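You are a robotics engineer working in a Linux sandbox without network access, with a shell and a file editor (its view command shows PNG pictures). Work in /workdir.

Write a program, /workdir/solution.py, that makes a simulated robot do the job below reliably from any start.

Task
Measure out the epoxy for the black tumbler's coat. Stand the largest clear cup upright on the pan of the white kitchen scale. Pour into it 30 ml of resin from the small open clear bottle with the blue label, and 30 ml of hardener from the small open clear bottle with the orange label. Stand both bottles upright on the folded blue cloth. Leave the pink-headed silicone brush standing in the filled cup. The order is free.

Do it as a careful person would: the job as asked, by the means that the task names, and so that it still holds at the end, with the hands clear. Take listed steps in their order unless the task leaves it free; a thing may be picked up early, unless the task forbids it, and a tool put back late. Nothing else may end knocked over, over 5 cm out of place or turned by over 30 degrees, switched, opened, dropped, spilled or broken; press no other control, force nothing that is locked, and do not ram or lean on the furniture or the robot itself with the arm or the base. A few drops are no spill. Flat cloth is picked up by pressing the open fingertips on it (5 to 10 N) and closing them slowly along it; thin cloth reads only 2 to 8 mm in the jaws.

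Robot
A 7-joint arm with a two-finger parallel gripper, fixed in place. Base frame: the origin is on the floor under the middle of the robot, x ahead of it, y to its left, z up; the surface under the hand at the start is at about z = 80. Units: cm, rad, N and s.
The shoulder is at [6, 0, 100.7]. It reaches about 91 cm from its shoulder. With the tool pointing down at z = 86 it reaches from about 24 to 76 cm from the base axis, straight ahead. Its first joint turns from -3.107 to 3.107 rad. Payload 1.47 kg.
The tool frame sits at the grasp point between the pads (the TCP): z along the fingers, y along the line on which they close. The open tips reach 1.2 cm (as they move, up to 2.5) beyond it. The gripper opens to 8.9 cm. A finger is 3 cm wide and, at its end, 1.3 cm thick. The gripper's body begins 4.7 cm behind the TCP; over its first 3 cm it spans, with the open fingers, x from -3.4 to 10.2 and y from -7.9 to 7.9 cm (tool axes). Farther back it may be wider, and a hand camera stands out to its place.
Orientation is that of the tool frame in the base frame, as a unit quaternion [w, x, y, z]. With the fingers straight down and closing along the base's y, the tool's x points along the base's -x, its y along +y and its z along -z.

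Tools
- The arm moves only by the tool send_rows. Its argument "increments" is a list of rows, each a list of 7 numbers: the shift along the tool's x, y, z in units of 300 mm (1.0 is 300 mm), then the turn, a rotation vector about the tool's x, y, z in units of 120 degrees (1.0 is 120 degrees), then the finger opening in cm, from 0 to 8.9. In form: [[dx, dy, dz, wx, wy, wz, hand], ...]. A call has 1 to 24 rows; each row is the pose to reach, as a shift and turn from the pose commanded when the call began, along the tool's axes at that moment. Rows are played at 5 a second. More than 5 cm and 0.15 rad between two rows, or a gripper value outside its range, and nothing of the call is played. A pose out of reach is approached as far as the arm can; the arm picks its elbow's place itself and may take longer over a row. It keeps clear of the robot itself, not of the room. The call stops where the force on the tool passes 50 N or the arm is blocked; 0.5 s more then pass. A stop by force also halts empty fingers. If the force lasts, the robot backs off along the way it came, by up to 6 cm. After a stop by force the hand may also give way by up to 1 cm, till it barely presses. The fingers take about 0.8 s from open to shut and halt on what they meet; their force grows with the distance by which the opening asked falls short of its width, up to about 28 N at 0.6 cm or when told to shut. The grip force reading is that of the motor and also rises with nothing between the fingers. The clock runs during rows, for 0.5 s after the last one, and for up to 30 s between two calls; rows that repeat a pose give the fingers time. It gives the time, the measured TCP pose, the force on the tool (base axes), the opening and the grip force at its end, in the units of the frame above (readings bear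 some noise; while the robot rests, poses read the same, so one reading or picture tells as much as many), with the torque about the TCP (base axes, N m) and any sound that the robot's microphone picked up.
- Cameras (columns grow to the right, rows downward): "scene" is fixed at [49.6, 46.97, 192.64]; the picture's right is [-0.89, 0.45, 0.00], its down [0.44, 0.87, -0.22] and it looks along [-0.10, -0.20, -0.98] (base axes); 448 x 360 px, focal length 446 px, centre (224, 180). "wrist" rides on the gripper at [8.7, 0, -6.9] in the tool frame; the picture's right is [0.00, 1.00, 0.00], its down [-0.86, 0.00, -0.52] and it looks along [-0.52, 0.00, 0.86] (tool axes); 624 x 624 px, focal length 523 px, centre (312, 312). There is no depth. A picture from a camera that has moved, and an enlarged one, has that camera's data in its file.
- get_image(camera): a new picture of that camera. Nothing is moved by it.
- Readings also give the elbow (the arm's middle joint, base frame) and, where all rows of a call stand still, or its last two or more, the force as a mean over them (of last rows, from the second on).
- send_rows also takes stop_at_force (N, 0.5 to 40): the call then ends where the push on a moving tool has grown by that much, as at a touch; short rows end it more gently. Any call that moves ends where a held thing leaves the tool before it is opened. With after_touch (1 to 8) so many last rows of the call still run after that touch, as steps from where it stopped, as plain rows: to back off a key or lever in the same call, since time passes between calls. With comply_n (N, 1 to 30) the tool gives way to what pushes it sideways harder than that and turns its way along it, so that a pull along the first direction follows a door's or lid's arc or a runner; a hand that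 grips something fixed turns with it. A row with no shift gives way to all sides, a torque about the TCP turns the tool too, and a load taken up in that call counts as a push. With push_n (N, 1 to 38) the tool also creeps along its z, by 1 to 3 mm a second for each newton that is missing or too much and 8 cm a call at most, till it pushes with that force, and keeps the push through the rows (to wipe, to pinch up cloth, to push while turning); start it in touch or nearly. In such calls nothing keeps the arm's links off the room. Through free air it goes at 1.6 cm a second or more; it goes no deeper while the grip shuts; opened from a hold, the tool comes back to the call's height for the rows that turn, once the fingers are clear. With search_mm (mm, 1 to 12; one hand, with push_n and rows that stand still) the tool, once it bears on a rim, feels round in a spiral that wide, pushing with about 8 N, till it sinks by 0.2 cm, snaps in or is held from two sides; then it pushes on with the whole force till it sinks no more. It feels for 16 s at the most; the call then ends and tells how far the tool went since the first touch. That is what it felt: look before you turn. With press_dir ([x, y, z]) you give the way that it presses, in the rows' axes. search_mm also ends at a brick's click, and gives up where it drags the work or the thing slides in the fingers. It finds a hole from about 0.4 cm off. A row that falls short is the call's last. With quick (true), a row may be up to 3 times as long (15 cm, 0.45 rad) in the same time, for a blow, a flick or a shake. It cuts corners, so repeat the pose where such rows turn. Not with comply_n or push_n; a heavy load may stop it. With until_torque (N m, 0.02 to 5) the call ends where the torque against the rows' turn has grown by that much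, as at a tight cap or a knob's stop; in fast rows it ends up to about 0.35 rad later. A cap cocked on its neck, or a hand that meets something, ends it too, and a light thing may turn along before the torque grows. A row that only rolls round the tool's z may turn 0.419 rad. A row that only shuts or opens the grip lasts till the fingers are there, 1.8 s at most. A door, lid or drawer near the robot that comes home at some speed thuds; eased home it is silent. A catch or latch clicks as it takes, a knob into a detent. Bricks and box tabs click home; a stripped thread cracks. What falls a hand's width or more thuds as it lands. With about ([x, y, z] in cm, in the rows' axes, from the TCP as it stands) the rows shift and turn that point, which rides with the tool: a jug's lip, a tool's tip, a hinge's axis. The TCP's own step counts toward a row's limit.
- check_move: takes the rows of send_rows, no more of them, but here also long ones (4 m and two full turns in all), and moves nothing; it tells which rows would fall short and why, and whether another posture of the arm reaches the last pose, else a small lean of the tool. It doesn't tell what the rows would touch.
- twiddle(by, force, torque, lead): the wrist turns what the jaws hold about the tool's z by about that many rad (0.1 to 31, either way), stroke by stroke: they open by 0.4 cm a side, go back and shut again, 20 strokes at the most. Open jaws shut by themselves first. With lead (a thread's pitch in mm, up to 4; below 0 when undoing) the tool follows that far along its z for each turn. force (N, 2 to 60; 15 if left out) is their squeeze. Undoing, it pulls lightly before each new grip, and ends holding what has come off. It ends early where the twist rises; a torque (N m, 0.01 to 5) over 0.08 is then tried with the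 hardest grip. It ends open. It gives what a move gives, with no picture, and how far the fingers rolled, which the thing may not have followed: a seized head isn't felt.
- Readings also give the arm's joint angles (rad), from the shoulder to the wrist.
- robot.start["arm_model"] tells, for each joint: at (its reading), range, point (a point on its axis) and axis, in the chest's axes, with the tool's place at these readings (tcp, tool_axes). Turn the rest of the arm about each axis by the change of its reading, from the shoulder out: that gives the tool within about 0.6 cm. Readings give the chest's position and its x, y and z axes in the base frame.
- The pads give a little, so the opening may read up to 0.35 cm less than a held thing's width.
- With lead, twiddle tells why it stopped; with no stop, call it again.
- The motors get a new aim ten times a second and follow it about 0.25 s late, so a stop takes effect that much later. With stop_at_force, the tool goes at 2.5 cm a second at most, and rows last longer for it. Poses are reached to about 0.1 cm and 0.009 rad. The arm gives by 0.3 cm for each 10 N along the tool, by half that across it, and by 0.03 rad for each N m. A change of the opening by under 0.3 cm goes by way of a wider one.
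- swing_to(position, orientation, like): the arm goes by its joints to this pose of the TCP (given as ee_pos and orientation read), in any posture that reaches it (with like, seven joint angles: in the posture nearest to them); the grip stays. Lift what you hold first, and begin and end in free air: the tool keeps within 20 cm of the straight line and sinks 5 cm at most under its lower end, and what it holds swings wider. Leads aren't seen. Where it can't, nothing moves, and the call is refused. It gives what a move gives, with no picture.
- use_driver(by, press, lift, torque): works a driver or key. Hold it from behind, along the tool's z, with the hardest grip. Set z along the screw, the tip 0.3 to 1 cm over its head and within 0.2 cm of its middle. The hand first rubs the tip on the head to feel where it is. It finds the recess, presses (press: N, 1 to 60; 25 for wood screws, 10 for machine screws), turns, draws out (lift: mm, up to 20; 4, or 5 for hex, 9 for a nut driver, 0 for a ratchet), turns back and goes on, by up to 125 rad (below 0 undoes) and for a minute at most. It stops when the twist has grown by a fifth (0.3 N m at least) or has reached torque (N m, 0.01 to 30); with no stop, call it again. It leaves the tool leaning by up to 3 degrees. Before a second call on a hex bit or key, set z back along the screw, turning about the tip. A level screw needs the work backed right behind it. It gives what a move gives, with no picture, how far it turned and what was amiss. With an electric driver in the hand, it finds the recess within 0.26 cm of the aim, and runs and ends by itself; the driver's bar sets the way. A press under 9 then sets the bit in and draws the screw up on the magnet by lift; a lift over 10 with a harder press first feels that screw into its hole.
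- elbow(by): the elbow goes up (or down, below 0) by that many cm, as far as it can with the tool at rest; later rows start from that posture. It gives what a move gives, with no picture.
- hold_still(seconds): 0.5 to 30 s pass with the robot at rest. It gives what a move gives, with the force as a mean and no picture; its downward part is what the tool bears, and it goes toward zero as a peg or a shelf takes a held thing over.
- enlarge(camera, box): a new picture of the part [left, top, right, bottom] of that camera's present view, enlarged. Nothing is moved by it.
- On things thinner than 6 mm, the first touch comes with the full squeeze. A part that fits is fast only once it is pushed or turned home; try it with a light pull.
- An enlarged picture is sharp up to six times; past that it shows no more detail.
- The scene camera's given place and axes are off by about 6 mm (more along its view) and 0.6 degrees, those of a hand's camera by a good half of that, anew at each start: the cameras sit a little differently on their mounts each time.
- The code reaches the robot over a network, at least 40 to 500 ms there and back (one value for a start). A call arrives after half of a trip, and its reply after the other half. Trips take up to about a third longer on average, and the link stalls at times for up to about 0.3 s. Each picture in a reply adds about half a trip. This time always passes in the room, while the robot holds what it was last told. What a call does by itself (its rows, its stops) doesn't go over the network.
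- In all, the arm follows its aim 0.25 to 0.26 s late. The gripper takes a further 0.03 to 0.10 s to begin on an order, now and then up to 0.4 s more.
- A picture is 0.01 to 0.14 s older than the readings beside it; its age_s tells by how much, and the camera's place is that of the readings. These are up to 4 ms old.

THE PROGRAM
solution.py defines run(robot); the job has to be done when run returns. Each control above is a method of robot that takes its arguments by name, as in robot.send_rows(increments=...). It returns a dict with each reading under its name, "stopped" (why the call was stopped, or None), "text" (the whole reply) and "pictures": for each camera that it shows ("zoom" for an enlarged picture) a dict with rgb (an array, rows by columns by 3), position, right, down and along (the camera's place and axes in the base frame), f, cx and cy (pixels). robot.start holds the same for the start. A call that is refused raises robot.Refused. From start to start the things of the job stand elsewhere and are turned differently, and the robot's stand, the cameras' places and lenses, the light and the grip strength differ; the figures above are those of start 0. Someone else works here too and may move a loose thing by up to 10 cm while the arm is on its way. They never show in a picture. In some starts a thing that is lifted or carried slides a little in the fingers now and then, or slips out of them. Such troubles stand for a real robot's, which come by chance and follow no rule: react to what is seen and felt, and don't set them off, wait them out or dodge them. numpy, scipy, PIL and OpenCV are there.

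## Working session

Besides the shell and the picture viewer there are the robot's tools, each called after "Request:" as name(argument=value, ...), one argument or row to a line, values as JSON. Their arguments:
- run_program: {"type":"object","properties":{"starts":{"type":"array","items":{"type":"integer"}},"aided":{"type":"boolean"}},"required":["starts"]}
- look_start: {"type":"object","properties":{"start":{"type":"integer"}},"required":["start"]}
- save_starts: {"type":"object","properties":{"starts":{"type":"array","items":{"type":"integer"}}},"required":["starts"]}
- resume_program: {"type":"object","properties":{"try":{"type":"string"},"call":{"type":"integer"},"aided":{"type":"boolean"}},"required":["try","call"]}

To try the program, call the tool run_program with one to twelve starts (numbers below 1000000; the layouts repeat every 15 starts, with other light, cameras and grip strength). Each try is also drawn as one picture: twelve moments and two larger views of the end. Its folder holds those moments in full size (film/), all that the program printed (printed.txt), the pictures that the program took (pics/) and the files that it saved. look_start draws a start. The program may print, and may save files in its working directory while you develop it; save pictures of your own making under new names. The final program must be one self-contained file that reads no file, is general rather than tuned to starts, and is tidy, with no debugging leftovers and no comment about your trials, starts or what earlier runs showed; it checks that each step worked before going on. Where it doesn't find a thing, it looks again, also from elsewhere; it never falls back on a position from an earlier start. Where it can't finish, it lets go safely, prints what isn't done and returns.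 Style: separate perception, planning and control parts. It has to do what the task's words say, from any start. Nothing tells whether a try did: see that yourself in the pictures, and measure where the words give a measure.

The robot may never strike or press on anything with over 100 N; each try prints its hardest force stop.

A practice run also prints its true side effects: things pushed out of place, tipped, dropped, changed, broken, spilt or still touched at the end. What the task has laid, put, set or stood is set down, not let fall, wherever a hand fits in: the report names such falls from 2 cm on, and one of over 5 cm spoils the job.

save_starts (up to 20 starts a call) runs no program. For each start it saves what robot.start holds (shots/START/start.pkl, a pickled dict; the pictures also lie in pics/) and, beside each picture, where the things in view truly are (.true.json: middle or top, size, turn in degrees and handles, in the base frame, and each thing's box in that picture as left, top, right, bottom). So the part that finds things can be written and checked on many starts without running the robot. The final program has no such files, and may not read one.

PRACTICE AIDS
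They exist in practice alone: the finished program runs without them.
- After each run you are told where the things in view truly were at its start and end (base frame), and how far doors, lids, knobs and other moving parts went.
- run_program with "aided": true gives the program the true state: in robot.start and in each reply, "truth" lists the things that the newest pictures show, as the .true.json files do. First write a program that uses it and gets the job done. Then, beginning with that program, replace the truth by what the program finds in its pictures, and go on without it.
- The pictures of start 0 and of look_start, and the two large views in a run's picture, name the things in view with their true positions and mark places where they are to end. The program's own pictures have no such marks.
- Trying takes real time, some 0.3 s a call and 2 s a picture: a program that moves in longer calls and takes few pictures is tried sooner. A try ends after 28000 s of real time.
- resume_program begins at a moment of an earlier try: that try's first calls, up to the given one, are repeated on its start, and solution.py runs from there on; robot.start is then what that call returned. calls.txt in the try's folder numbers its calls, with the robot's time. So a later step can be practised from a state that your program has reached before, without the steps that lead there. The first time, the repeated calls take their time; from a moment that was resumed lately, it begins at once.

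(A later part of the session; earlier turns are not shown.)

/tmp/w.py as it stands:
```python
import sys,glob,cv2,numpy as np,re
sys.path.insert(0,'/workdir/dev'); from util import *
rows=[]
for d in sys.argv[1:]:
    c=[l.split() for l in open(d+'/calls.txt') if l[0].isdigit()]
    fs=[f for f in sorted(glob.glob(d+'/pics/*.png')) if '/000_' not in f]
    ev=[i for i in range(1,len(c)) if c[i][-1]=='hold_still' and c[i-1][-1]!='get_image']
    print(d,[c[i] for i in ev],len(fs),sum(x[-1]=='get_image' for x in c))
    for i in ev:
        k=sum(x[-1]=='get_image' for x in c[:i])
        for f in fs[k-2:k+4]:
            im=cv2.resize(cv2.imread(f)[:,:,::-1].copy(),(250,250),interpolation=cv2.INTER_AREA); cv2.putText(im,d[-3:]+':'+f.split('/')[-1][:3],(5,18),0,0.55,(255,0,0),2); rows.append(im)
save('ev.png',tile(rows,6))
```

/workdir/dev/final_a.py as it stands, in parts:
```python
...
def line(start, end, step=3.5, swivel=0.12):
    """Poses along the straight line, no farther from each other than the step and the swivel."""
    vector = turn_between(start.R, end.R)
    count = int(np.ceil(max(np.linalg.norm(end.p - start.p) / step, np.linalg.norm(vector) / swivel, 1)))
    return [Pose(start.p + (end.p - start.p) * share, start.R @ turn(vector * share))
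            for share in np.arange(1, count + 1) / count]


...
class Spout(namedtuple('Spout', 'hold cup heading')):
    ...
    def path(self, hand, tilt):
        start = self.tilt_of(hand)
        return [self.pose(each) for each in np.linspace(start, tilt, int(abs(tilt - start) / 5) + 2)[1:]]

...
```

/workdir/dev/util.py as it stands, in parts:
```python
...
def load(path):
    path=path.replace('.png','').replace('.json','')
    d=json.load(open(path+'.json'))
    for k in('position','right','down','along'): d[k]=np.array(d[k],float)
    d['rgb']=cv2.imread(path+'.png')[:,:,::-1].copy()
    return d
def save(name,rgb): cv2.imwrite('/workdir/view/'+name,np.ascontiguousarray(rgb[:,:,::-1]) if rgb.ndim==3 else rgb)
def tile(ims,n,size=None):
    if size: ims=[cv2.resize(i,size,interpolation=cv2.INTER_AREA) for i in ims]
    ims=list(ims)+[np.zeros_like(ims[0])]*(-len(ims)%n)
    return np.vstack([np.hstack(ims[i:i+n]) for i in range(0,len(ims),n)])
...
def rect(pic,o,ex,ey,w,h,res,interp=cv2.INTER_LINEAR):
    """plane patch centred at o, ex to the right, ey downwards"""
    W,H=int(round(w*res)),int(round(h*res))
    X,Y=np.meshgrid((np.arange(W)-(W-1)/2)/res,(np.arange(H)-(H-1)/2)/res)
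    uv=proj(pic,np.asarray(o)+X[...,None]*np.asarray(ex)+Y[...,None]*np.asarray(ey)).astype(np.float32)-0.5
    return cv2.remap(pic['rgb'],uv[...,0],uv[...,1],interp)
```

View /workdir/view/ev.png

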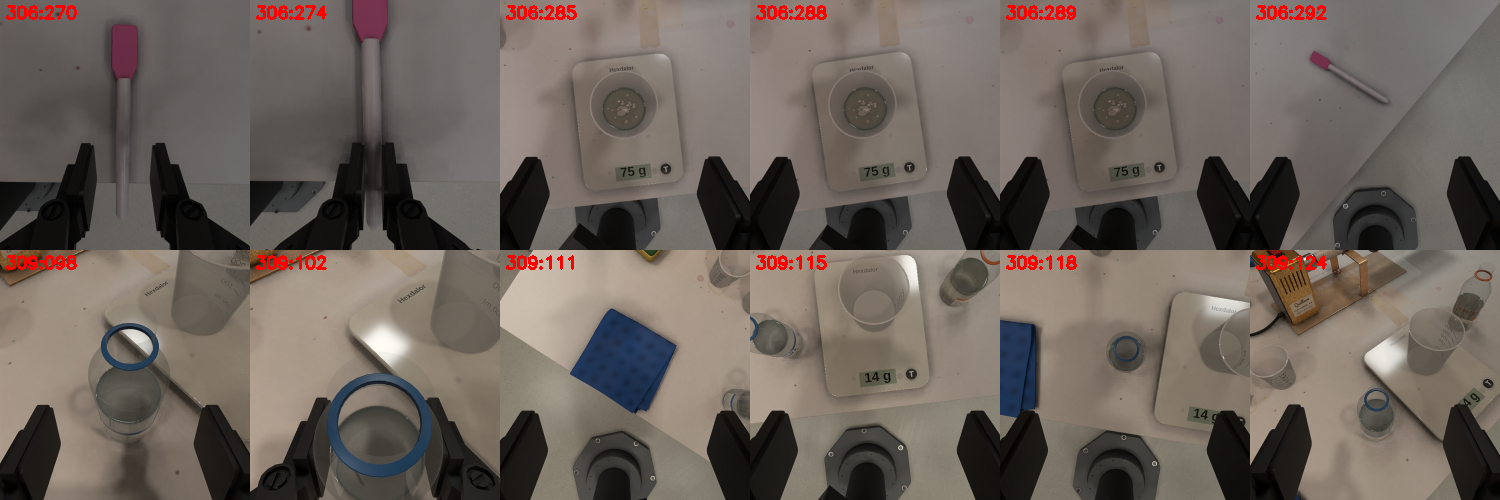

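Request:
run_program(
  starts=[312,313,314,415,416,417,418,419,420,421,422,423],
)

```text
start 312: the program ran to its end; ended at 427 s after 272 calls; force stops 0; side effects: none; picture: runs/040_start312/film.png
truly, at the start (base frame, cm): large mixing cup middle [47.9, 24.3, 84.5], turned 130.0 degrees; kitchen scale pan top [35.9, 35.9, 81.8], turned -45.0 degrees; fast resin bottle middle [18.7, 41.2, 86.9], turned -176.0 degrees; folded cleaning cloth middle [8.1, 57.1, 81.0], turned -61.0 degrees; fast hardener bottle middle [50.0, 9.8, 86.9], turned 143.0 degrees; silicone brush middle [53.5, 2.7, 80.5], turned -45.0 degrees; big cup top [47.9, 24.3, 80.4], turned 130.0 degrees; kitchen scale middle [34.6, 34.7, 80.9], turned -45.0 degrees; kitchen scale tare button middle [32.4, 24.7, 81.9], slid to -0.0 (shut 0.0, open 0.2); drive socket middle [52.8, 60.4, 89.6], turned to 0.0 degrees (shut 0.0, open 360.0); mixing cup middle [31.4, 62.6, 83.3], turned -48.0 degrees
truly, at the end (base frame, cm): large mixing cup middle [35.7, 36.2, 86.3], turned 143.0 degrees; kitchen scale pan top [35.9, 35.9, 81.8], turned -45.0 degrees; fast resin bottle middle [3.2, 58.6, 88.9], turned -146.0 degrees; folded cleaning cloth middle [8.1, 57.1, 81.0], turned -61.0 degrees; fast hardener bottle middle [12.8, 55.7, 88.9], turned -151.0 degrees; silicone brush middle [33.7, 37.0, 89.0], turned -117.0 degrees; big cup top [35.7, 36.2, 82.2], turned 143.0 degrees; kitchen scale tare button middle [32.4, 24.7, 81.9], slid to -0.0 (shut 0.0, open 0.2); kitchen scale middle [34.6, 34.7, 80.9], turned -45.0 degrees; mixing cup middle [31.4, 62.6, 83.3], turned -48.0 degrees; drive socket middle [52.8, 60.4, 89.6], turned to 0.0 degrees (shut 0.0, open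 360.0); cup turner middle [57.7, 55.4, 86.9], turned -45.0 degrees; turner arm middle [64.0, 49.2, 89.6], turned 135.0 degrees; mixing cup middle [26.1, 69.3, 83.3], turned -63.0 degrees
truly, parts that move: kitchen scale tare button slides from 0 (shut) to 2 (open) mm: -0 at the start, -0 to -0 on the way, -0 at the end; drive socket turns from 0 (shut) to 360 (open) degrees: 0 at the start, 0 to 0 on the way, 0 at the end; turner switch turns from -12 (shut) to 12 (open) degrees: -12 at the start, -12 to -12 on the way, -12 at the end
Poured: 31 g of resin, 30 g of hardener
Done.

start 313: the program ran to its end; ended at 706 s after 399 calls; force stops 0; side effects: spreader on the floor; picture: runs/040_start313/film.png
truly, at the start (base frame, cm): large mixing cup middle [58.5, 23.4, 84.5], turned 149.0 degrees; kitchen scale pan top [43.0, 28.9, 81.8], turned -45.0 degrees; fast resin bottle middle [35.8, 46.1, 86.9], turned -7.0 degrees; folded cleaning cloth middle [15.6, 49.4, 81.0], turned -136.0 degrees; fast hardener bottle middle [50.4, 4.1, 86.9], turned -4.0 degrees; silicone brush middle [60.6, -4.4, 80.5], turned -45.0 degrees; big cup top [58.5, 23.4, 80.4], turned 149.0 degrees; kitchen scale tare button middle [39.5, 17.6, 81.9], slid to -0.0 (shut 0.0, open 0.2); kitchen scale middle [41.7, 27.6, 80.9], turned -45.0 degrees
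truly, at the end (base frame, cm): large mixing cup middle [42.8, 29.0, 86.3], turned 163.0 degrees; kitchen scale pan top [43.0, 28.9, 81.8], turned -45.0 degrees; fast resin bottle middle [10.6, 49.7, 88.9], turned 0.0 degrees; folded cleaning cloth middle [15.6, 49.4, 81.0], turned -136.0 degrees; fast hardener bottle middle [15.5, 44.5, 88.9], turned 69.0 degrees; big cup top [42.8, 29.0, 82.2], turned 163.0 degrees; kitchen scale tare button middle [39.5, 17.6, 81.9], slid to -0.0 (shut 0.0, open 0.2); kitchen scale middle [41.7, 27.6, 80.9], turned -45.0 degrees; mixing cup middle [38.5, 55.5, 83.3], turned -48.0 degrees; turner switch middle [56.2, 56.8, 94.1], turned to -12.0 degrees (shut -12.0, open 12.0); drive socket middle [59.9, 53.3, 89.6], turned to 0.0 degrees (shut 0.0, open 360.0); cup turner middle [64.7, 48.3, 86.9], turned -45.0 degrees; turner arm middle [71.0, 42.1, 89.6], turned 135.0 degrees; mixing cup middle [33.2, 62.2, 83.3], turned -63.0 degrees
truly, parts that move: kitchen scale tare button slides from 0 (shut) to 2 (open) mm: -0 at the start, -0 to -0 on the way, -0 at the end; turner switch turns from -12 (shut) to 12 (open) degrees: -12 at the start, -12 to -12 on the way, -12 at the end; drive socket turns from 0 (shut) to 360 (open) degrees: 0 at the start, 0 to 0 on the way, 0 at the end
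Setback: the brush is not in the fingers
Setback: stopped in row 3: the held thing left the tool; the commanded pose is now the measured one
Setback: the brush is not to be seen
Setback: the brush is not to be seen
Poured: 31 g of resin, 30 g of hardener
Not done: stand the brush in the cup

start 314: the program ran to its end; ended at 393 s after 252 calls; force stops 0; side effects: none; picture: runs/040_start314/film.png
truly, at the start (base frame, cm): large mixing cup middle [61.0, 25.3, 84.5], turned -171.0 degrees; kitchen scale pan top [39.4, 39.5, 81.8], turned -45.0 degrees; fast resin bottle middle [25.3, 46.8, 86.9], turned 177.0 degrees; folded cleaning cloth middle [11.4, 62.1, 81.0], turned -14.0 degrees; fast hardener bottle middle [49.9, 17.3, 86.9], turned -97.0 degrees; silicone brush middle [57.1, 6.2, 80.5], turned -45.0 degrees; big cup top [61.0, 25.3, 80.4], turned -171.0 degrees
truly, at the end (base frame, cm): large mixing cup middle [39.3, 39.6, 86.3], turned -125.0 degrees; kitchen scale pan top [39.4, 39.5, 81.8], turned -45.0 degrees; fast resin bottle middle [8.9, 66.3, 88.9], turned -160.0 degrees; folded cleaning cloth middle [11.4, 62.1, 81.0], turned -14.0 degrees; fast hardener bottle middle [14.1, 58.0, 88.9], turned -34.0 degrees; silicone brush middle [37.2, 40.6, 89.1], turned -119.0 degrees; big cup top [39.3, 39.6, 82.2], turned -125.0 degrees; kitchen scale tare button middle [36.0, 28.2, 81.9], slid to -0.0 (shut 0.0, open 0.2); kitchen scale middle [38.2, 38.2, 80.9], turned -45.0 degrees; turner switch middle [52.7, 67.4, 94.1], turned to -12.0 degrees (shut -12.0, open 12.0); mixing cup middle [35.0, 66.1, 83.3], turned -48.0 degrees; drive socket middle [56.3, 63.9, 89.6], turned to 0.0 degrees (shut 0.0, open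 360.0); cup turner middle [61.2, 58.9, 86.9], turned -45.0 degrees; turner arm middle [67.5, 52.7, 89.6], turned 135.0 degrees; mixing cup middle [29.7, 72.8, 83.3], turned -63.0 degrees
truly, parts that move: turner switch turns from -12 (shut) to 12 (open) degrees: -12 at the start, -12 to -12 on the way, -12 at the end; drive socket turns from 0 (shut) to 360 (open) degrees: 0 at the start, 0 to 0 on the way, 0 at the end; kitchen scale tare button slides from 0 (shut) to 2 (open) mm: -0 at the start, -0 to -0 on the way, -0 at the end
Poured: 31 g of resin, 30 g of hardener
Done.

start 415: the program ran to its end; ended at 476 s after 266 calls; force stops 0; side effects: none; picture: runs/040_start415/film.png
truly, at the start (base frame, cm): large mixing cup middle [64.3, 22.5, 84.5], turned 78.0 degrees; kitchen scale pan top [43.0, 35.9, 81.8], turned -45.0 degrees; fast resin bottle middle [34.0, 47.9, 86.9], turned -18.0 degrees; folded cleaning cloth middle [17.5, 56.2, 81.0], turned 145.0 degrees; fast hardener bottle middle [53.6, 11.5, 86.9], turned 131.0 degrees; silicone brush middle [60.6, 2.7, 80.5], turned -45.0 degrees; big cup top [64.3, 22.5, 80.4], turned 78.0 degrees; kitchen scale middle [41.7, 34.6, 80.9], turned -45.0 degrees; kitchen scale tare button middle [39.5, 24.7, 81.9], slid to -0.0 (shut 0.0, open 0.2); turner switch middle [56.3, 63.9, 94.1], turned to -12.0 degrees (shut -12.0, open 12.0); mixing cup middle [38.5, 62.6, 83.3], turned -49.0 degrees; drive socket middle [59.9, 60.3, 89.6], turned to 0.0 degrees (shut 0.0, open 360.0); mixing cup middle [33.2, 69.3, 83.3], turned -63.0 degrees
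truly, at the end (base frame, cm): large mixing cup middle [42.9, 35.9, 86.3], turned 108.0 degrees; kitchen scale pan top [43.0, 35.9, 81.8], turned -45.0 degrees; fast resin bottle middle [12.6, 55.2, 88.9], turned 5.0 degrees; folded cleaning cloth middle [17.5, 56.2, 81.0], turned 145.0 degrees; fast hardener bottle middle [18.3, 51.3, 88.9], turned -156.0 degrees; silicone brush middle [41.2, 36.8, 88.9], turned -118.0 degrees; big cup top [42.9, 35.9, 82.2], turned 108.0 degrees; kitchen scale tare button middle [39.5, 24.7, 81.9], slid to -0.0 (shut 0.0, open 0.2); kitchen scale middle [41.7, 34.6, 80.9], turned -45.0 degrees; mixing cup middle [38.5, 62.6, 83.3], turned -49.0 degrees; turner switch middle [56.3, 63.9, 94.1], turned to -12.0 degrees (shut -12.0, open 12.0); drive socket middle [59.9, 60.3, 89.6], turned to 0.0 degrees (shut 0.0, open 360.0); cup turner middle [64.8, 55.4, 86.9], turned -45.0 degrees; turner arm middle [71.1, 49.1, 89.6], turned 135.0 degrees; mixing cup middle [33.2, 69.3, 83.3], turned -63.0 degrees
truly, parts that move: kitchen scale tare button slides from 0 (shut) to 2 (open) mm: -0 at the start, -0 to -0 on the way, -0 at the end; turner switch turns from -12 (shut) to 12 (open) degrees: -12 at the start, -12 to -12 on the way, -12 at the end; drive socket turns from 0 (shut) to 360 (open) degrees: 0 at the start, 0 to 0 on the way, 0 at the end
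Poured: 32 g of resin, 30 g of hardener
Done.

start 416: the program ran to its end; ended at 477 s after 249 calls; force stops 0; side effects: none; picture: runs/040_start416/film.png
truly, at the start (base frame, cm): large mixing cup middle [62.9, 33.4, 84.5], turned -160.0 degrees; kitchen scale pan top [46.5, 39.5, 81.8], turned -45.0 degrees; fast resin bottle middle [23.7, 43.8, 86.9], turned 38.0 degrees; folded cleaning cloth middle [20.9, 63.1, 81.0], turned -147.0 degrees; fast hardener bottle middle [58.4, 19.5, 86.9], turned -36.0 degrees; silicone brush middle [64.1, 6.2, 80.5], turned -45.0 degrees; big cup top [62.9, 33.4, 80.4], turned -160.0 degrees; kitchen scale tare button middle [43.1, 28.2, 81.9], slid to -0.0 (shut 0.0, open 0.2); kitchen scale middle [45.3, 38.2, 80.9], turned -45.0 degrees
truly, at the end (base frame, cm): large mixing cup middle [46.7, 39.6, 86.3], turned -145.0 degrees; kitchen scale pan top [46.5, 39.5, 81.8], turned -45.0 degrees; fast resin bottle middle [16.2, 64.1, 88.9], turned 51.0 degrees; folded cleaning cloth middle [20.9, 63.1, 81.0], turned -147.0 degrees; fast hardener bottle middle [25.6, 62.1, 88.9], turned 37.0 degrees; silicone brush middle [44.9, 40.5, 89.0], turned -123.0 degrees; big cup top [46.7, 39.6, 82.2], turned -145.0 degrees; kitchen scale middle [45.3, 38.2, 80.9], turned -45.0 degrees; kitchen scale tare button middle [43.1, 28.2, 81.9], slid to -0.0 (shut 0.0, open 0.2); mixing cup middle [42.1, 66.1, 83.3], turned -49.0 degrees; turner switch middle [59.8, 67.4, 94.1], turned to -12.0 degrees (shut -12.0, open 12.0); drive socket middle [63.4, 63.9, 89.6], turned to 0.0 degrees (shut 0.0, open 360.0); cup turner middle [68.3, 58.9, 86.9], turned -45.0 degrees; turner arm middle [74.6, 52.7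, 89.6], turned 135.0 degrees; mixing cup middle [36.8, 72.8, 83.3], turned -63.0 degrees
truly, parts that move: kitchen scale tare button slides from 0 (shut) to 2 (open) mm: -0 at the start, -0 to -0 on the way, -0 at the end; turner switch turns from -12 (shut) to 12 (open) degrees: -12 at the start, -12 to -12 on the way, -12 at the end; drive socket turns from 0 (shut) to 360 (open) degrees: 0 at the start, 0 to 0 on the way, 0 at the end
Poured: 32 g of resin, 31 g of hardener
Done.

start 417: the program ran to its end; ended at 418 s after 279 calls; force stops 0; side effects: none; picture: runs/040_start417/film.png
truly, at the start (base frame, cm): large mixing cup middle [47.9, 24.3, 84.5], turned 130.0 degrees; kitchen scale pan top [35.9, 35.9, 81.8], turned -45.0 degrees; fast resin bottle middle [18.7, 41.2, 86.9], turned -176.0 degrees; folded cleaning cloth middle [8.1, 57.1, 81.0], turned -61.0 degrees; fast hardener bottle middle [50.0, 9.8, 86.9], turned 143.0 degrees; silicone brush middle [53.5, 2.7, 80.5], turned -45.0 degrees; big cup top [47.9, 24.3, 80.4], turned 130.0 degrees; mixing cup middle [31.5, 62.6, 83.3], turned -49.0 degrees; kitchen scale middle [34.6, 34.6, 80.9], turned -45.0 degrees
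truly, at the end (base frame, cm): large mixing cup middle [35.9, 36.3, 86.3], turned 144.0 degrees; kitchen scale pan top [35.9, 35.9, 81.8], turned -45.0 degrees; fast resin bottle middle [3.4, 58.6, 88.9], turned -146.0 degrees; folded cleaning cloth middle [8.1, 57.1, 81.0], turned -61.0 degrees; fast hardener bottle middle [12.8, 55.7, 88.9], turned -147.0 degrees; silicone brush middle [34.0, 37.0, 89.0], turned -96.0 degrees; big cup top [35.9, 36.3, 82.2], turned 144.0 degrees; kitchen scale tare button middle [32.5, 24.7, 81.9], slid to -0.0 (shut 0.0, open 0.2); kitchen scale middle [34.6, 34.6, 80.9], turned -45.0 degrees; turner switch middle [49.2, 63.9, 94.1], turned to -12.0 degrees (shut -12.0, open 12.0); mixing cup middle [31.5, 62.6, 83.3], turned -49.0 degrees; drive socket middle [52.8, 60.3, 89.6], turned to 0.0 degrees (shut 0.0, open 360.0); cup turner middle [57.7, 55.4, 86.9], turned -45.0 degrees; turner arm middle [64.0, 49.1, 89.6], turned 135.0 degrees; mixing cup middle [26.2, 69.3, 83.3], turned -63.0 degrees; black tumbler middle [71.8, 41.3, 89.5], turned 135.0 degrees
truly, parts that move: turner switch turns from -12 (shut) to 12 (open) degrees: -12 at the start, -12 to -12 on the way, -12 at the end; drive socket turns from 0 (shut) to 360 (open) degrees: 0 at the start, 0 to 0 on the way, 0 at the end; kitchen scale tare button slides from 0 (shut) to 2 (open) mm: -0 at the start, -0 to -0 on the way, -0 at the end
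Setback: the brush is not where it was
Poured: 31 g of resin, 31 g of hardener
Done.

start 418: the program ran to its end; ended at 440 s after 298 calls; force stops 0; side effects: none; picture: runs/040_start418/film.png
truly, at the start (base frame, cm): large mixing cup middle [58.5, 23.4, 84.5], turned 149.0 degrees; kitchen scale pan top [43.0, 28.9, 81.8], turned -45.0 degrees; fast resin bottle middle [35.8, 46.1, 86.9], turned -7.0 degrees; folded cleaning cloth middle [15.6, 49.4, 81.0], turned -136.0 degrees; fast hardener bottle middle [50.4, 4.1, 86.9], turned -4.0 degrees; silicone brush middle [60.6, -4.4, 80.5], turned -45.0 degrees; big cup top [58.5, 23.4, 80.4], turned 149.0 degrees; kitchen scale tare button middle [39.5, 17.6, 81.9], slid to -0.0 (shut 0.0, open 0.2)
truly, at the end (base frame, cm): large mixing cup middle [42.9, 29.0, 86.3], turned 165.0 degrees; kitchen scale pan top [43.0, 28.9, 81.8], turned -45.0 degrees; fast resin bottle middle [10.7, 49.7, 88.9], turned 0.0 degrees; folded cleaning cloth middle [15.6, 49.4, 81.0], turned -136.0 degrees; fast hardener bottle middle [15.4, 44.4, 88.9], turned 72.0 degrees; silicone brush middle [41.2, 30.2, 89.0], turned -128.0 degrees; big cup top [42.9, 29.0, 82.2], turned 165.0 degrees; kitchen scale middle [41.7, 27.6, 80.9], turned -45.0 degrees; kitchen scale tare button middle [39.5, 17.6, 81.9], slid to -0.0 (shut 0.0, open 0.2); mixing cup middle [38.5, 55.5, 83.3], turned -48.0 degrees; turner switch middle [56.2, 56.8, 94.1], turned to -12.0 degrees (shut -12.0, open 12.0); drive socket middle [59.9, 53.3, 89.6], turned to 0.0 degrees (shut 0.0, open 360.0); cup turner middle [64.7, 48.3, 86.9], turned -45.0 degrees; turner arm middle [71.0, 42.1, 89.6], turned 135.0 degrees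; mixing cup middle [33.2, 62.2, 83.3], turned -63.0 degrees
truly, parts that move: kitchen scale tare button slides from 0 (shut) to 2 (open) mm: -0 at the start, -0 to -0 on the way, -0 at the end; turner switch turns from -12 (shut) to 12 (open) degrees: -12 at the start, -12 to -12 on the way, -12 at the end; drive socket turns from 0 (shut) to 360 (open) degrees: 0 at the start, 0 to 0 on the way, 0 at the end
Setback: stopped in row 3: the held thing left the tool; the commanded pose is now the measured one
Poured: 31 g of resin, 30 g of hardener
Done.

start 419: the program ran to its end; ended at 488 s after 251 calls; force stops 0; side effects: none; picture: runs/040_start419/film.png
truly, at the start (base frame, cm): large mixing cup middle [61.0, 25.2, 84.5], turned -171.0 degrees; kitchen scale pan top [39.5, 39.5, 81.8], turned -45.0 degrees; fast resin bottle middle [25.3, 46.8, 86.9], turned 177.0 degrees; folded cleaning cloth middle [11.5, 62.1, 81.0], turned -14.0 degrees; fast hardener bottle middle [49.9, 17.3, 86.9], turned -97.0 degrees; silicone brush middle [57.1, 6.2, 80.5], turned -45.0 degrees; big cup top [61.0, 25.2, 80.4], turned -171.0 degrees; kitchen scale tare button middle [36.0, 28.2, 81.9], slid to -0.0 (shut 0.0, open 0.2)
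truly, at the end (base frame, cm): large mixing cup middle [39.2, 39.9, 86.3], turned -126.0 degrees; kitchen scale pan top [39.5, 39.5, 81.8], turned -45.0 degrees; fast resin bottle middle [9.0, 66.4, 88.9], turned -157.0 degrees; folded cleaning cloth middle [11.5, 62.1, 81.0], turned -14.0 degrees; fast hardener bottle middle [13.9, 58.1, 88.9], turned -34.0 degrees; silicone brush middle [37.2, 40.6, 89.0], turned -115.0 degrees; big cup top [39.2, 39.9, 82.2], turned -126.0 degrees; kitchen scale tare button middle [36.0, 28.2, 81.9], slid to -0.0 (shut 0.0, open 0.2); kitchen scale middle [38.2, 38.2, 80.9], turned -45.0 degrees; mixing cup middle [35.0, 66.1, 83.3], turned -49.0 degrees; turner switch middle [52.7, 67.4, 94.1], turned to -12.0 degrees (shut -12.0, open 12.0); drive socket middle [56.3, 63.9, 89.6], turned to 0.0 degrees (shut 0.0, open 360.0); cup turner middle [61.2, 58.9, 86.9], turned -45.0 degrees; turner arm middle [67.5, 52.7, 89.6], turned 135.0 degrees; mixing cup middle [29.7, 72.8, 83.3], turned -63.0 degrees
truly, parts that move: kitchen scale tare button slides from 0 (shut) to 2 (open) mm: -0 at the start, -0 to -0 on the way, -0 at the end; turner switch turns from -12 (shut) to 12 (open) degrees: -12 at the start, -12 to -12 on the way, -12 at the end; drive socket turns from 0 (shut) to 360 (open) degrees: 0 at the start, 0 to 0 on the way, 0 at the end
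Poured: 31 g of resin, 30 g of hardener
Done.

start 420: the program ran to its end; ended at 443 s after 250 calls; force stops 0; side effects: none; picture: runs/040_start420/film.png
truly, at the start (base frame, cm): large mixing cup middle [67.7, 19.2, 84.5], turned -126.0 degrees; kitchen scale pan top [50.1, 35.9, 81.8], turned -45.0 degrees; fast resin bottle middle [27.9, 40.7, 86.9], turned -146.0 degrees; folded cleaning cloth middle [21.0, 57.5, 81.0], turned -122.0 degrees; fast hardener bottle middle [64.3, 29.3, 86.9], turned -47.0 degrees; silicone brush middle [67.7, 2.7, 80.5], turned -45.0 degrees; kitchen scale tare button middle [46.6, 24.7, 81.9], slid to -0.0 (shut 0.0, open 0.2); kitchen scale middle [48.8, 34.6, 80.9], turned -45.0 degrees
truly, at the end (base frame, cm): large mixing cup middle [50.0, 35.9, 86.3], turned -102.0 degrees; kitchen scale pan top [50.1, 35.9, 81.8], turned -45.0 degrees; fast resin bottle middle [17.9, 59.6, 88.9], turned -129.0 degrees; folded cleaning cloth middle [21.0, 57.5, 81.0], turned -122.0 degrees; fast hardener bottle middle [21.9, 52.7, 88.9], turned -1.0 degrees; silicone brush middle [48.2, 36.9, 89.0], turned -128.0 degrees; big cup top [50.0, 35.9, 82.2], turned -102.0 degrees; kitchen scale middle [48.8, 34.6, 80.9], turned -45.0 degrees; kitchen scale tare button middle [46.6, 24.7, 81.9], slid to -0.0 (shut 0.0, open 0.2); mixing cup middle [45.6, 62.6, 83.3], turned -49.0 degrees; turner switch middle [63.3, 63.9, 94.1], turned to -12.0 degrees (shut -12.0, open 12.0); drive socket middle [66.9, 60.3, 89.6], turned to 0.0 degrees (shut 0.0, open 360.0); cup turner middle [71.8, 55.4, 86.9], turned -45.0 degrees; turner arm middle [78.1, 49.1, 89.6], turned 135.0 degrees; mixing cup middle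 [40.3, 69.3, 83.3], turned -63.0 degrees
truly, parts that move: kitchen scale tare button slides from 0 (shut) to 2 (open) mm: -0 at the start, -0 to -0 on the way, -0 at the end; turner switch turns from -12 (shut) to 12 (open) degrees: -12 at the start, -12 to -12 on the way, -12 at the end; drive socket turns from 0 (shut) to 360 (open) degrees: 0 at the start, 0 to 0 on the way, 0 at the end
Poured: 32 g of resin, 31 g of hardener
Done.

start 421: the program ran to its end; ended at 440 s after 252 calls; force stops 0; side effects: none; picture: runs/040_start421/film.png
truly, at the start (base frame, cm): large mixing cup middle [70.4, 16.4, 84.5], turned -97.0 degrees; kitchen scale pan top [46.5, 32.4, 81.8], turned -45.0 degrees; fast resin bottle middle [28.5, 35.9, 86.9], turned -128.0 degrees; folded cleaning cloth middle [18.0, 56.1, 81.0], turned -158.0 degrees; fast hardener bottle middle [56.5, 12.3, 86.9], turned -133.0 degrees; silicone brush middle [64.1, -0.8, 80.5], turned -45.0 degrees; big cup top [70.4, 16.4, 80.4], turned -97.0 degrees; kitchen scale tare button middle [43.1, 21.2, 81.9], slid to -0.0 (shut 0.0, open 0.2); kitchen scale middle [45.2, 31.1, 80.9], turned -45.0 degrees
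truly, at the end (base frame, cm): large mixing cup middle [46.5, 32.5, 86.3], turned -73.0 degrees; kitchen scale pan top [46.5, 32.4, 81.8], turned -45.0 degrees; fast resin bottle middle [13.8, 58.2, 88.9], turned -103.0 degrees; folded cleaning cloth middle [18.0, 56.1, 81.0], turned -158.0 degrees; fast hardener bottle middle [22.5, 54.4, 88.9], turned -73.0 degrees; silicone brush middle [44.9, 33.7, 89.0], turned -125.0 degrees; big cup top [46.5, 32.5, 82.2], turned -73.0 degrees; kitchen scale middle [45.2, 31.1, 80.9], turned -45.0 degrees; kitchen scale tare button middle [43.1, 21.2, 81.9], slid to -0.0 (shut 0.0, open 0.2); mixing cup middle [42.0, 59.1, 83.3], turned -48.0 degrees; turner switch middle [59.8, 60.4, 94.1], turned to -12.0 degrees (shut -12.0, open 12.0); drive socket middle [63.4, 56.8, 89.6], turned to 0.0 degrees (shut 0.0, open 360.0); cup turner middle [68.3, 51.9, 86.9], turned -45.0 degrees; turner arm middle [74.6, 45.6, 89.6], turned 135.0 degrees; mixing cup middle [36.7, 65.8, 83.3], turned -63.0 degrees
truly, parts that move: kitchen scale tare button slides from 0 (shut) to 2 (open) mm: -0 at the start, -0 to -0 on the way, -0 at the end; turner switch turns from -12 (shut) to 12 (open) degrees: -12 at the start, -12 to -12 on the way, -12 at the end; drive socket turns from 0 (shut) to 360 (open) degrees: 0 at the start, 0 to 0 on the way, 0 at the end
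Poured: 31 g of resin, 30 g of hardener
Done.

start 422: the program ran to its end; ended at 417 s after 263 calls; force stops 0; side effects: none; picture: runs/040_start422/film.png
truly, at the start (base frame, cm): large mixing cup middle [59.6, 10.4, 84.5], turned -139.0 degrees; kitchen scale pan top [46.5, 32.4, 81.8], turned -45.0 degrees; fast resin bottle middle [36.5, 48.2, 86.9], turned 18.0 degrees; folded cleaning cloth middle [16.6, 55.1, 81.0], turned 65.0 degrees; fast hardener bottle middle [51.8, 16.2, 86.9], turned 154.0 degrees; silicone brush middle [64.1, -0.8, 80.5], turned -45.0 degrees; big cup top [59.6, 10.4, 80.4], turned -139.0 degrees
truly, at the end (base frame, cm): large mixing cup middle [47.1, 32.3, 86.3], turned -116.0 degrees; kitchen scale pan top [46.5, 32.4, 81.8], turned -45.0 degrees; fast resin bottle middle [13.4, 56.8, 88.9], turned 43.0 degrees; folded cleaning cloth middle [16.6, 55.1, 81.0], turned 65.0 degrees; fast hardener bottle middle [18.3, 50.3, 88.9], turned -150.0 degrees; silicone brush middle [45.4, 33.5, 89.0], turned -129.0 degrees; big cup top [47.1, 32.3, 82.2], turned -116.0 degrees; kitchen scale middle [45.2, 31.1, 80.9], turned -45.0 degrees; kitchen scale tare button middle [43.1, 21.2, 81.9], slid to -0.0 (shut 0.0, open 0.2); mixing cup middle [42.0, 59.1, 83.3], turned -48.0 degrees; cup turner middle [68.3, 51.9, 86.9], turned -45.0 degrees; mixing cup middle [36.7, 65.8, 83.3], turned -63.0 degrees
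truly, parts that move: kitchen scale tare button slides from 0 (shut) to 2 (open) mm: -0 at the start, -0 to -0 on the way, -0 at the end; turner switch turns from -12 (shut) to 12 (open) degrees: -12 at the start, -12 to -12 on the way, -12 at the end; drive socket turns from 0 (shut) to 360 (open) degrees: 0 at the start, 0 to 0 on the way, 0 at the end
Poured: 31 g of resin, 30 g of hardener
Done.

start 423: the program ran to its end; ended at 414 s after 248 calls; force stops 0; side effects: none; picture: runs/040_start423/film.png
truly, at the start (base frame, cm): large mixing cup middle [55.4, 24.0, 84.5], turned -67.0 degrees; kitchen scale pan top [46.5, 39.5, 81.8], turned -45.0 degrees; fast resin bottle middle [39.1, 52.4, 86.9], turned 12.0 degrees; folded cleaning cloth middle [18.9, 59.1, 81.0], turned -170.0 degrees; fast hardener bottle middle [60.3, 11.8, 86.9], turned 82.0 degrees; silicone brush middle [64.1, 6.2, 80.5], turned -45.0 degrees; big cup top [55.4, 24.0, 80.4], turned -67.0 degrees
truly, at the end (base frame, cm): large mixing cup middle [46.5, 39.6, 86.3], turned -52.0 degrees; kitchen scale pan top [46.5, 39.5, 81.8], turned -45.0 degrees; fast resin bottle middle [15.0, 62.0, 88.9], turned 37.0 degrees; folded cleaning cloth middle [18.9, 59.1, 81.0], turned -170.0 degrees; fast hardener bottle middle [22.8, 56.2, 88.9], turned 143.0 degrees; silicone brush middle [44.6, 40.6, 89.0], turned -124.0 degrees; big cup top [46.5, 39.6, 82.2], turned -52.0 degrees; kitchen scale middle [45.2, 38.2, 80.9], turned -45.0 degrees; kitchen scale tare button middle [43.1, 28.2, 81.9], slid to -0.0 (shut 0.0, open 0.2); mixing cup middle [42.0, 66.1, 83.3], turned -48.0 degrees; cup turner middle [68.3, 58.9, 86.9], turned -45.0 degrees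; mixing cup middle [36.7, 72.8, 83.3], turned -63.0 degrees
truly, parts that move: kitchen scale tare button slides from 0 (shut) to 2 (open) mm: -0 at the start, -0 to -0 on the way, -0 at the end; turner switch turns from -12 (shut) to 12 (open) degrees: -12 at the start, -12 to -12 on the way, -12 at the end; drive socket turns from 0 (shut) to 360 (open) degrees: 0 at the start, 0 to 0 on the way, 0 at the end
Poured: 31 g of resin, 30 g of hardener
Done.
```

```bash
cd /workdir; mkdir -p dev/data/040_313 dev/data/040_418; cp -r runs/040_start313/* dev/data/040_313/; cp -r runs/040_start418/* dev/data/040_418/; sed -i 's/fs\[k-2:k+4\]/fs[k-4:k]+fs[k+3:k+5]/' /tmp/w.py; python3 /tmp/w.py runs/040_start313 runs/040_start418; grep -n -B7 -A3 "hold_still" runs/040_start313/calls.txt | tail -26 | cut -d- -f2- | tr '\n' ';'
```

```text
runs/040_start313 [['224', '362.2', 's', 'hold_still'], ['257', '411.1', 's', 'hold_still']] 136 136
runs/040_start418 [['233', '357.6', 's', 'hold_still']] 87 87
191 313.5 s send_rows;192 313.6 s get_image;-;217 355.7 s send_rows;218 355.9 s get_image;219 357.2 s send_rows;220 357.3 s get_image;221 358.6 s send_rows;222 359.7 s send_rows;223 361.1 s send_rows;224:224 362.2 s hold_still;225 363.6 s send_rows;226 365.1 s send_rows;227 366.7 s send_rows;-;250 403.3 s send_rows;251 404.7 s send_rows;252 404.8 s get_image;253 406.1 s send_rows;254 406.2 s check_move;255 408.9 s send_rows;256 410.0 s send_rows;257:257 411.1 s hold_still;258 412.6 s send_rows;259 414.7 s send_rows;260 418.4 s send_rows;
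```

View /workdir/view/ev.png

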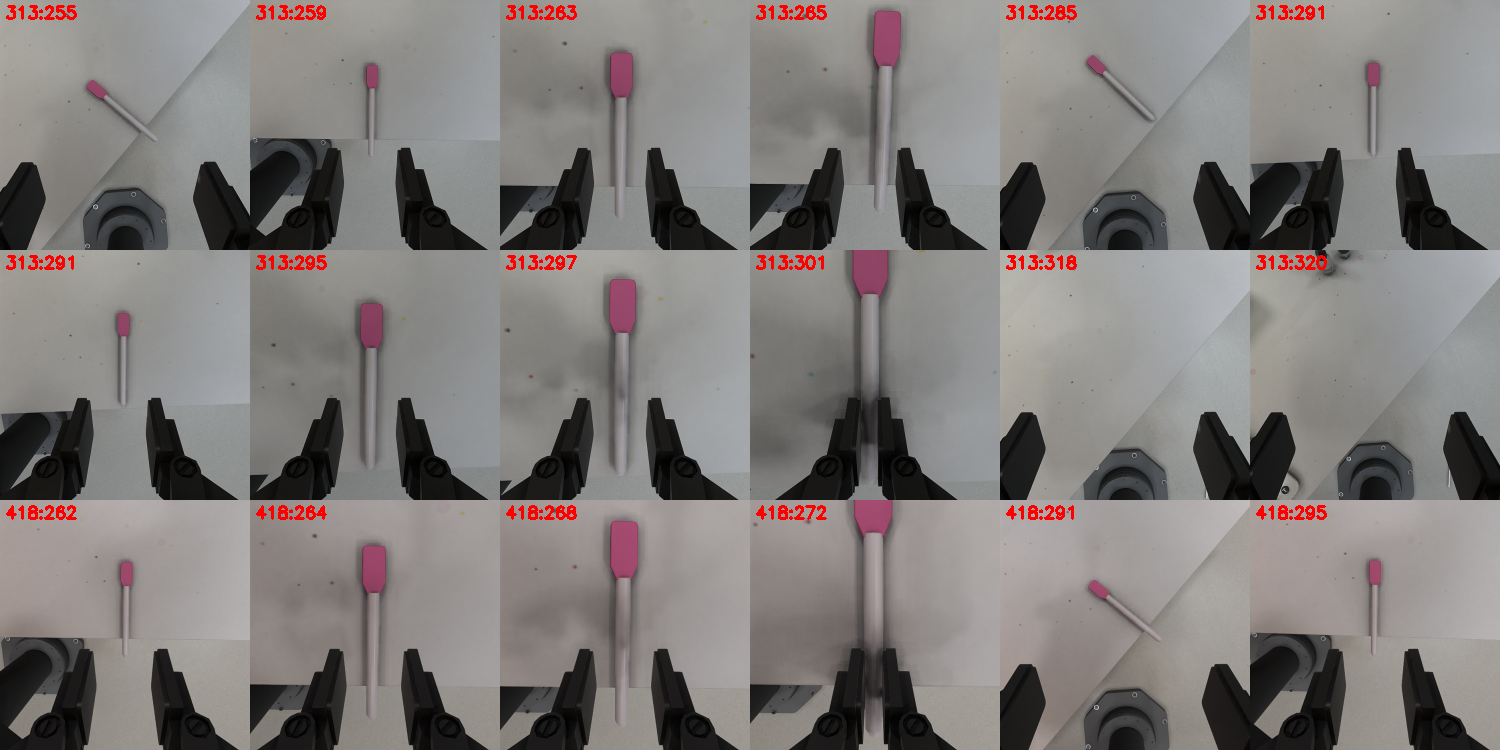

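```bash
cd /workdir; cat > /tmp/m.py <<'E'
import sys; sys.path.insert(0,'/workdir/dev'); from util import *
ims=[]
for p in ('dev/data/040_313/pics/259_wrist','dev/data/040_313/pics/263_wrist','dev/data/040_418/pics/264_wrist','dev/data/040_313/pics/295_wrist'):
    pic=load(p); a=np.array([1,1,0])/2**.5; b=np.array([-1,1,0])/2**.5
    im=rect(pic,np.array([60.6,-4.4,80.0]),-b,-a,8,22,30)
    for k in range(-10,11): cv2.line(im,(0,int(330-k*30)),(12 if k%5 else 30,int(330-k*30)),(255,0,0),1)
    ims.append(im)
save('m.png',tile(ims,4))
E
python3 /tmp/m.py
```

```text
(no output)
```

View /workdir/view/m.png

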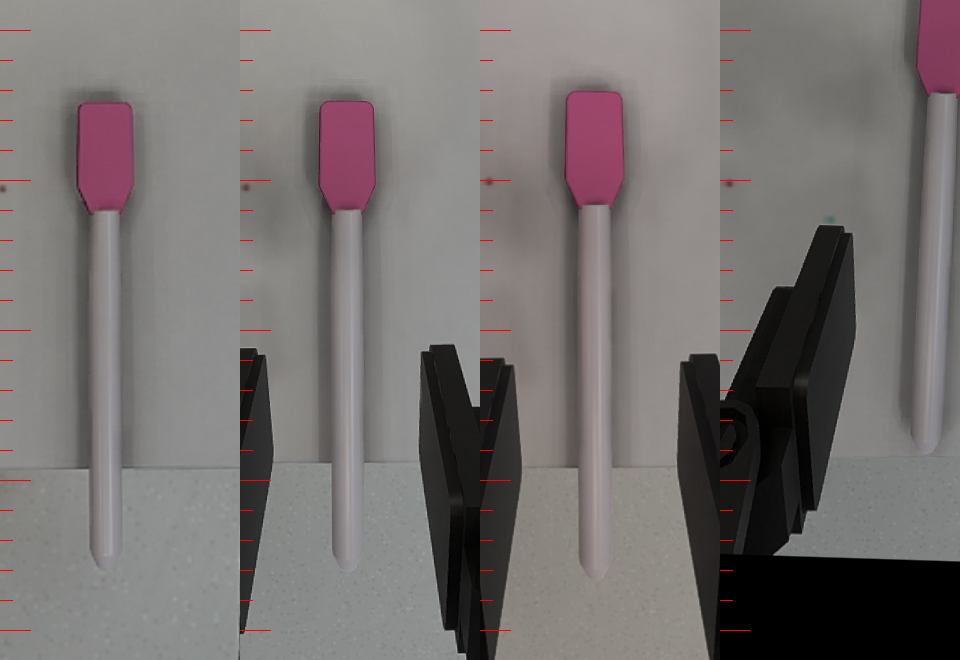

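```bash
cd /workdir; md5sum solution.py dev/final_a.py; ls; ls dev dev/src; ls runs | tail -30; wc -l dev/src/*
```

```text
ab644a080dee0064dfa3461bb6f8d81f  solution.py
ab644a080dee0064dfa3461bb6f8d81f  dev/final_a.py
dev
pics
runs
shots
solution.py
start0
view
dev:
build.py
collect.py
data
e1.py
e2.py
e3.py
e4.py
e5.py
e6.py
e7.py
ed.py
exp1.py
exp2.py
exp3.py
exp4.py
exp5.py
exp6.py
final_a.py
inks.pkl
kin.py
lg.sh
lib0.py
lint.py
log.py
nopour.py
pourpics.py
sheet.py
simdose.py
src
src_v024
src_v034
sum.sh
t1.py
t2.py
t3.py
t4.py
t5.py
to.py
tp.py
tr.py
tr2.py
tr3.py
tr4.py
tr5.py
ts.py
util.py

dev/src:
0_head.py
1_perception.py
2_reading.py
3_planning.py
4_control.py
5_job.py
038_start206
038_start207
038_start208
038_start209
038_start210
038_start212
039_start300
039_start301
039_start302
039_start303
039_start304
039_start305
039_start306
039_start307
039_start308
039_start309
039_start310
039_start311
040_start312
040_start313
040_start314
040_start415
040_start416
040_start417
040_start418
040_start419
040_start420
040_start421
040_start422
040_start423
   66 dev/src/0_head.py
  345 dev/src/1_perception.py
  215 dev/src/2_reading.py
  302 dev/src/3_planning.py
  130 dev/src/4_control.py
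  451 dev/src/5_job.py
 1509 total
```

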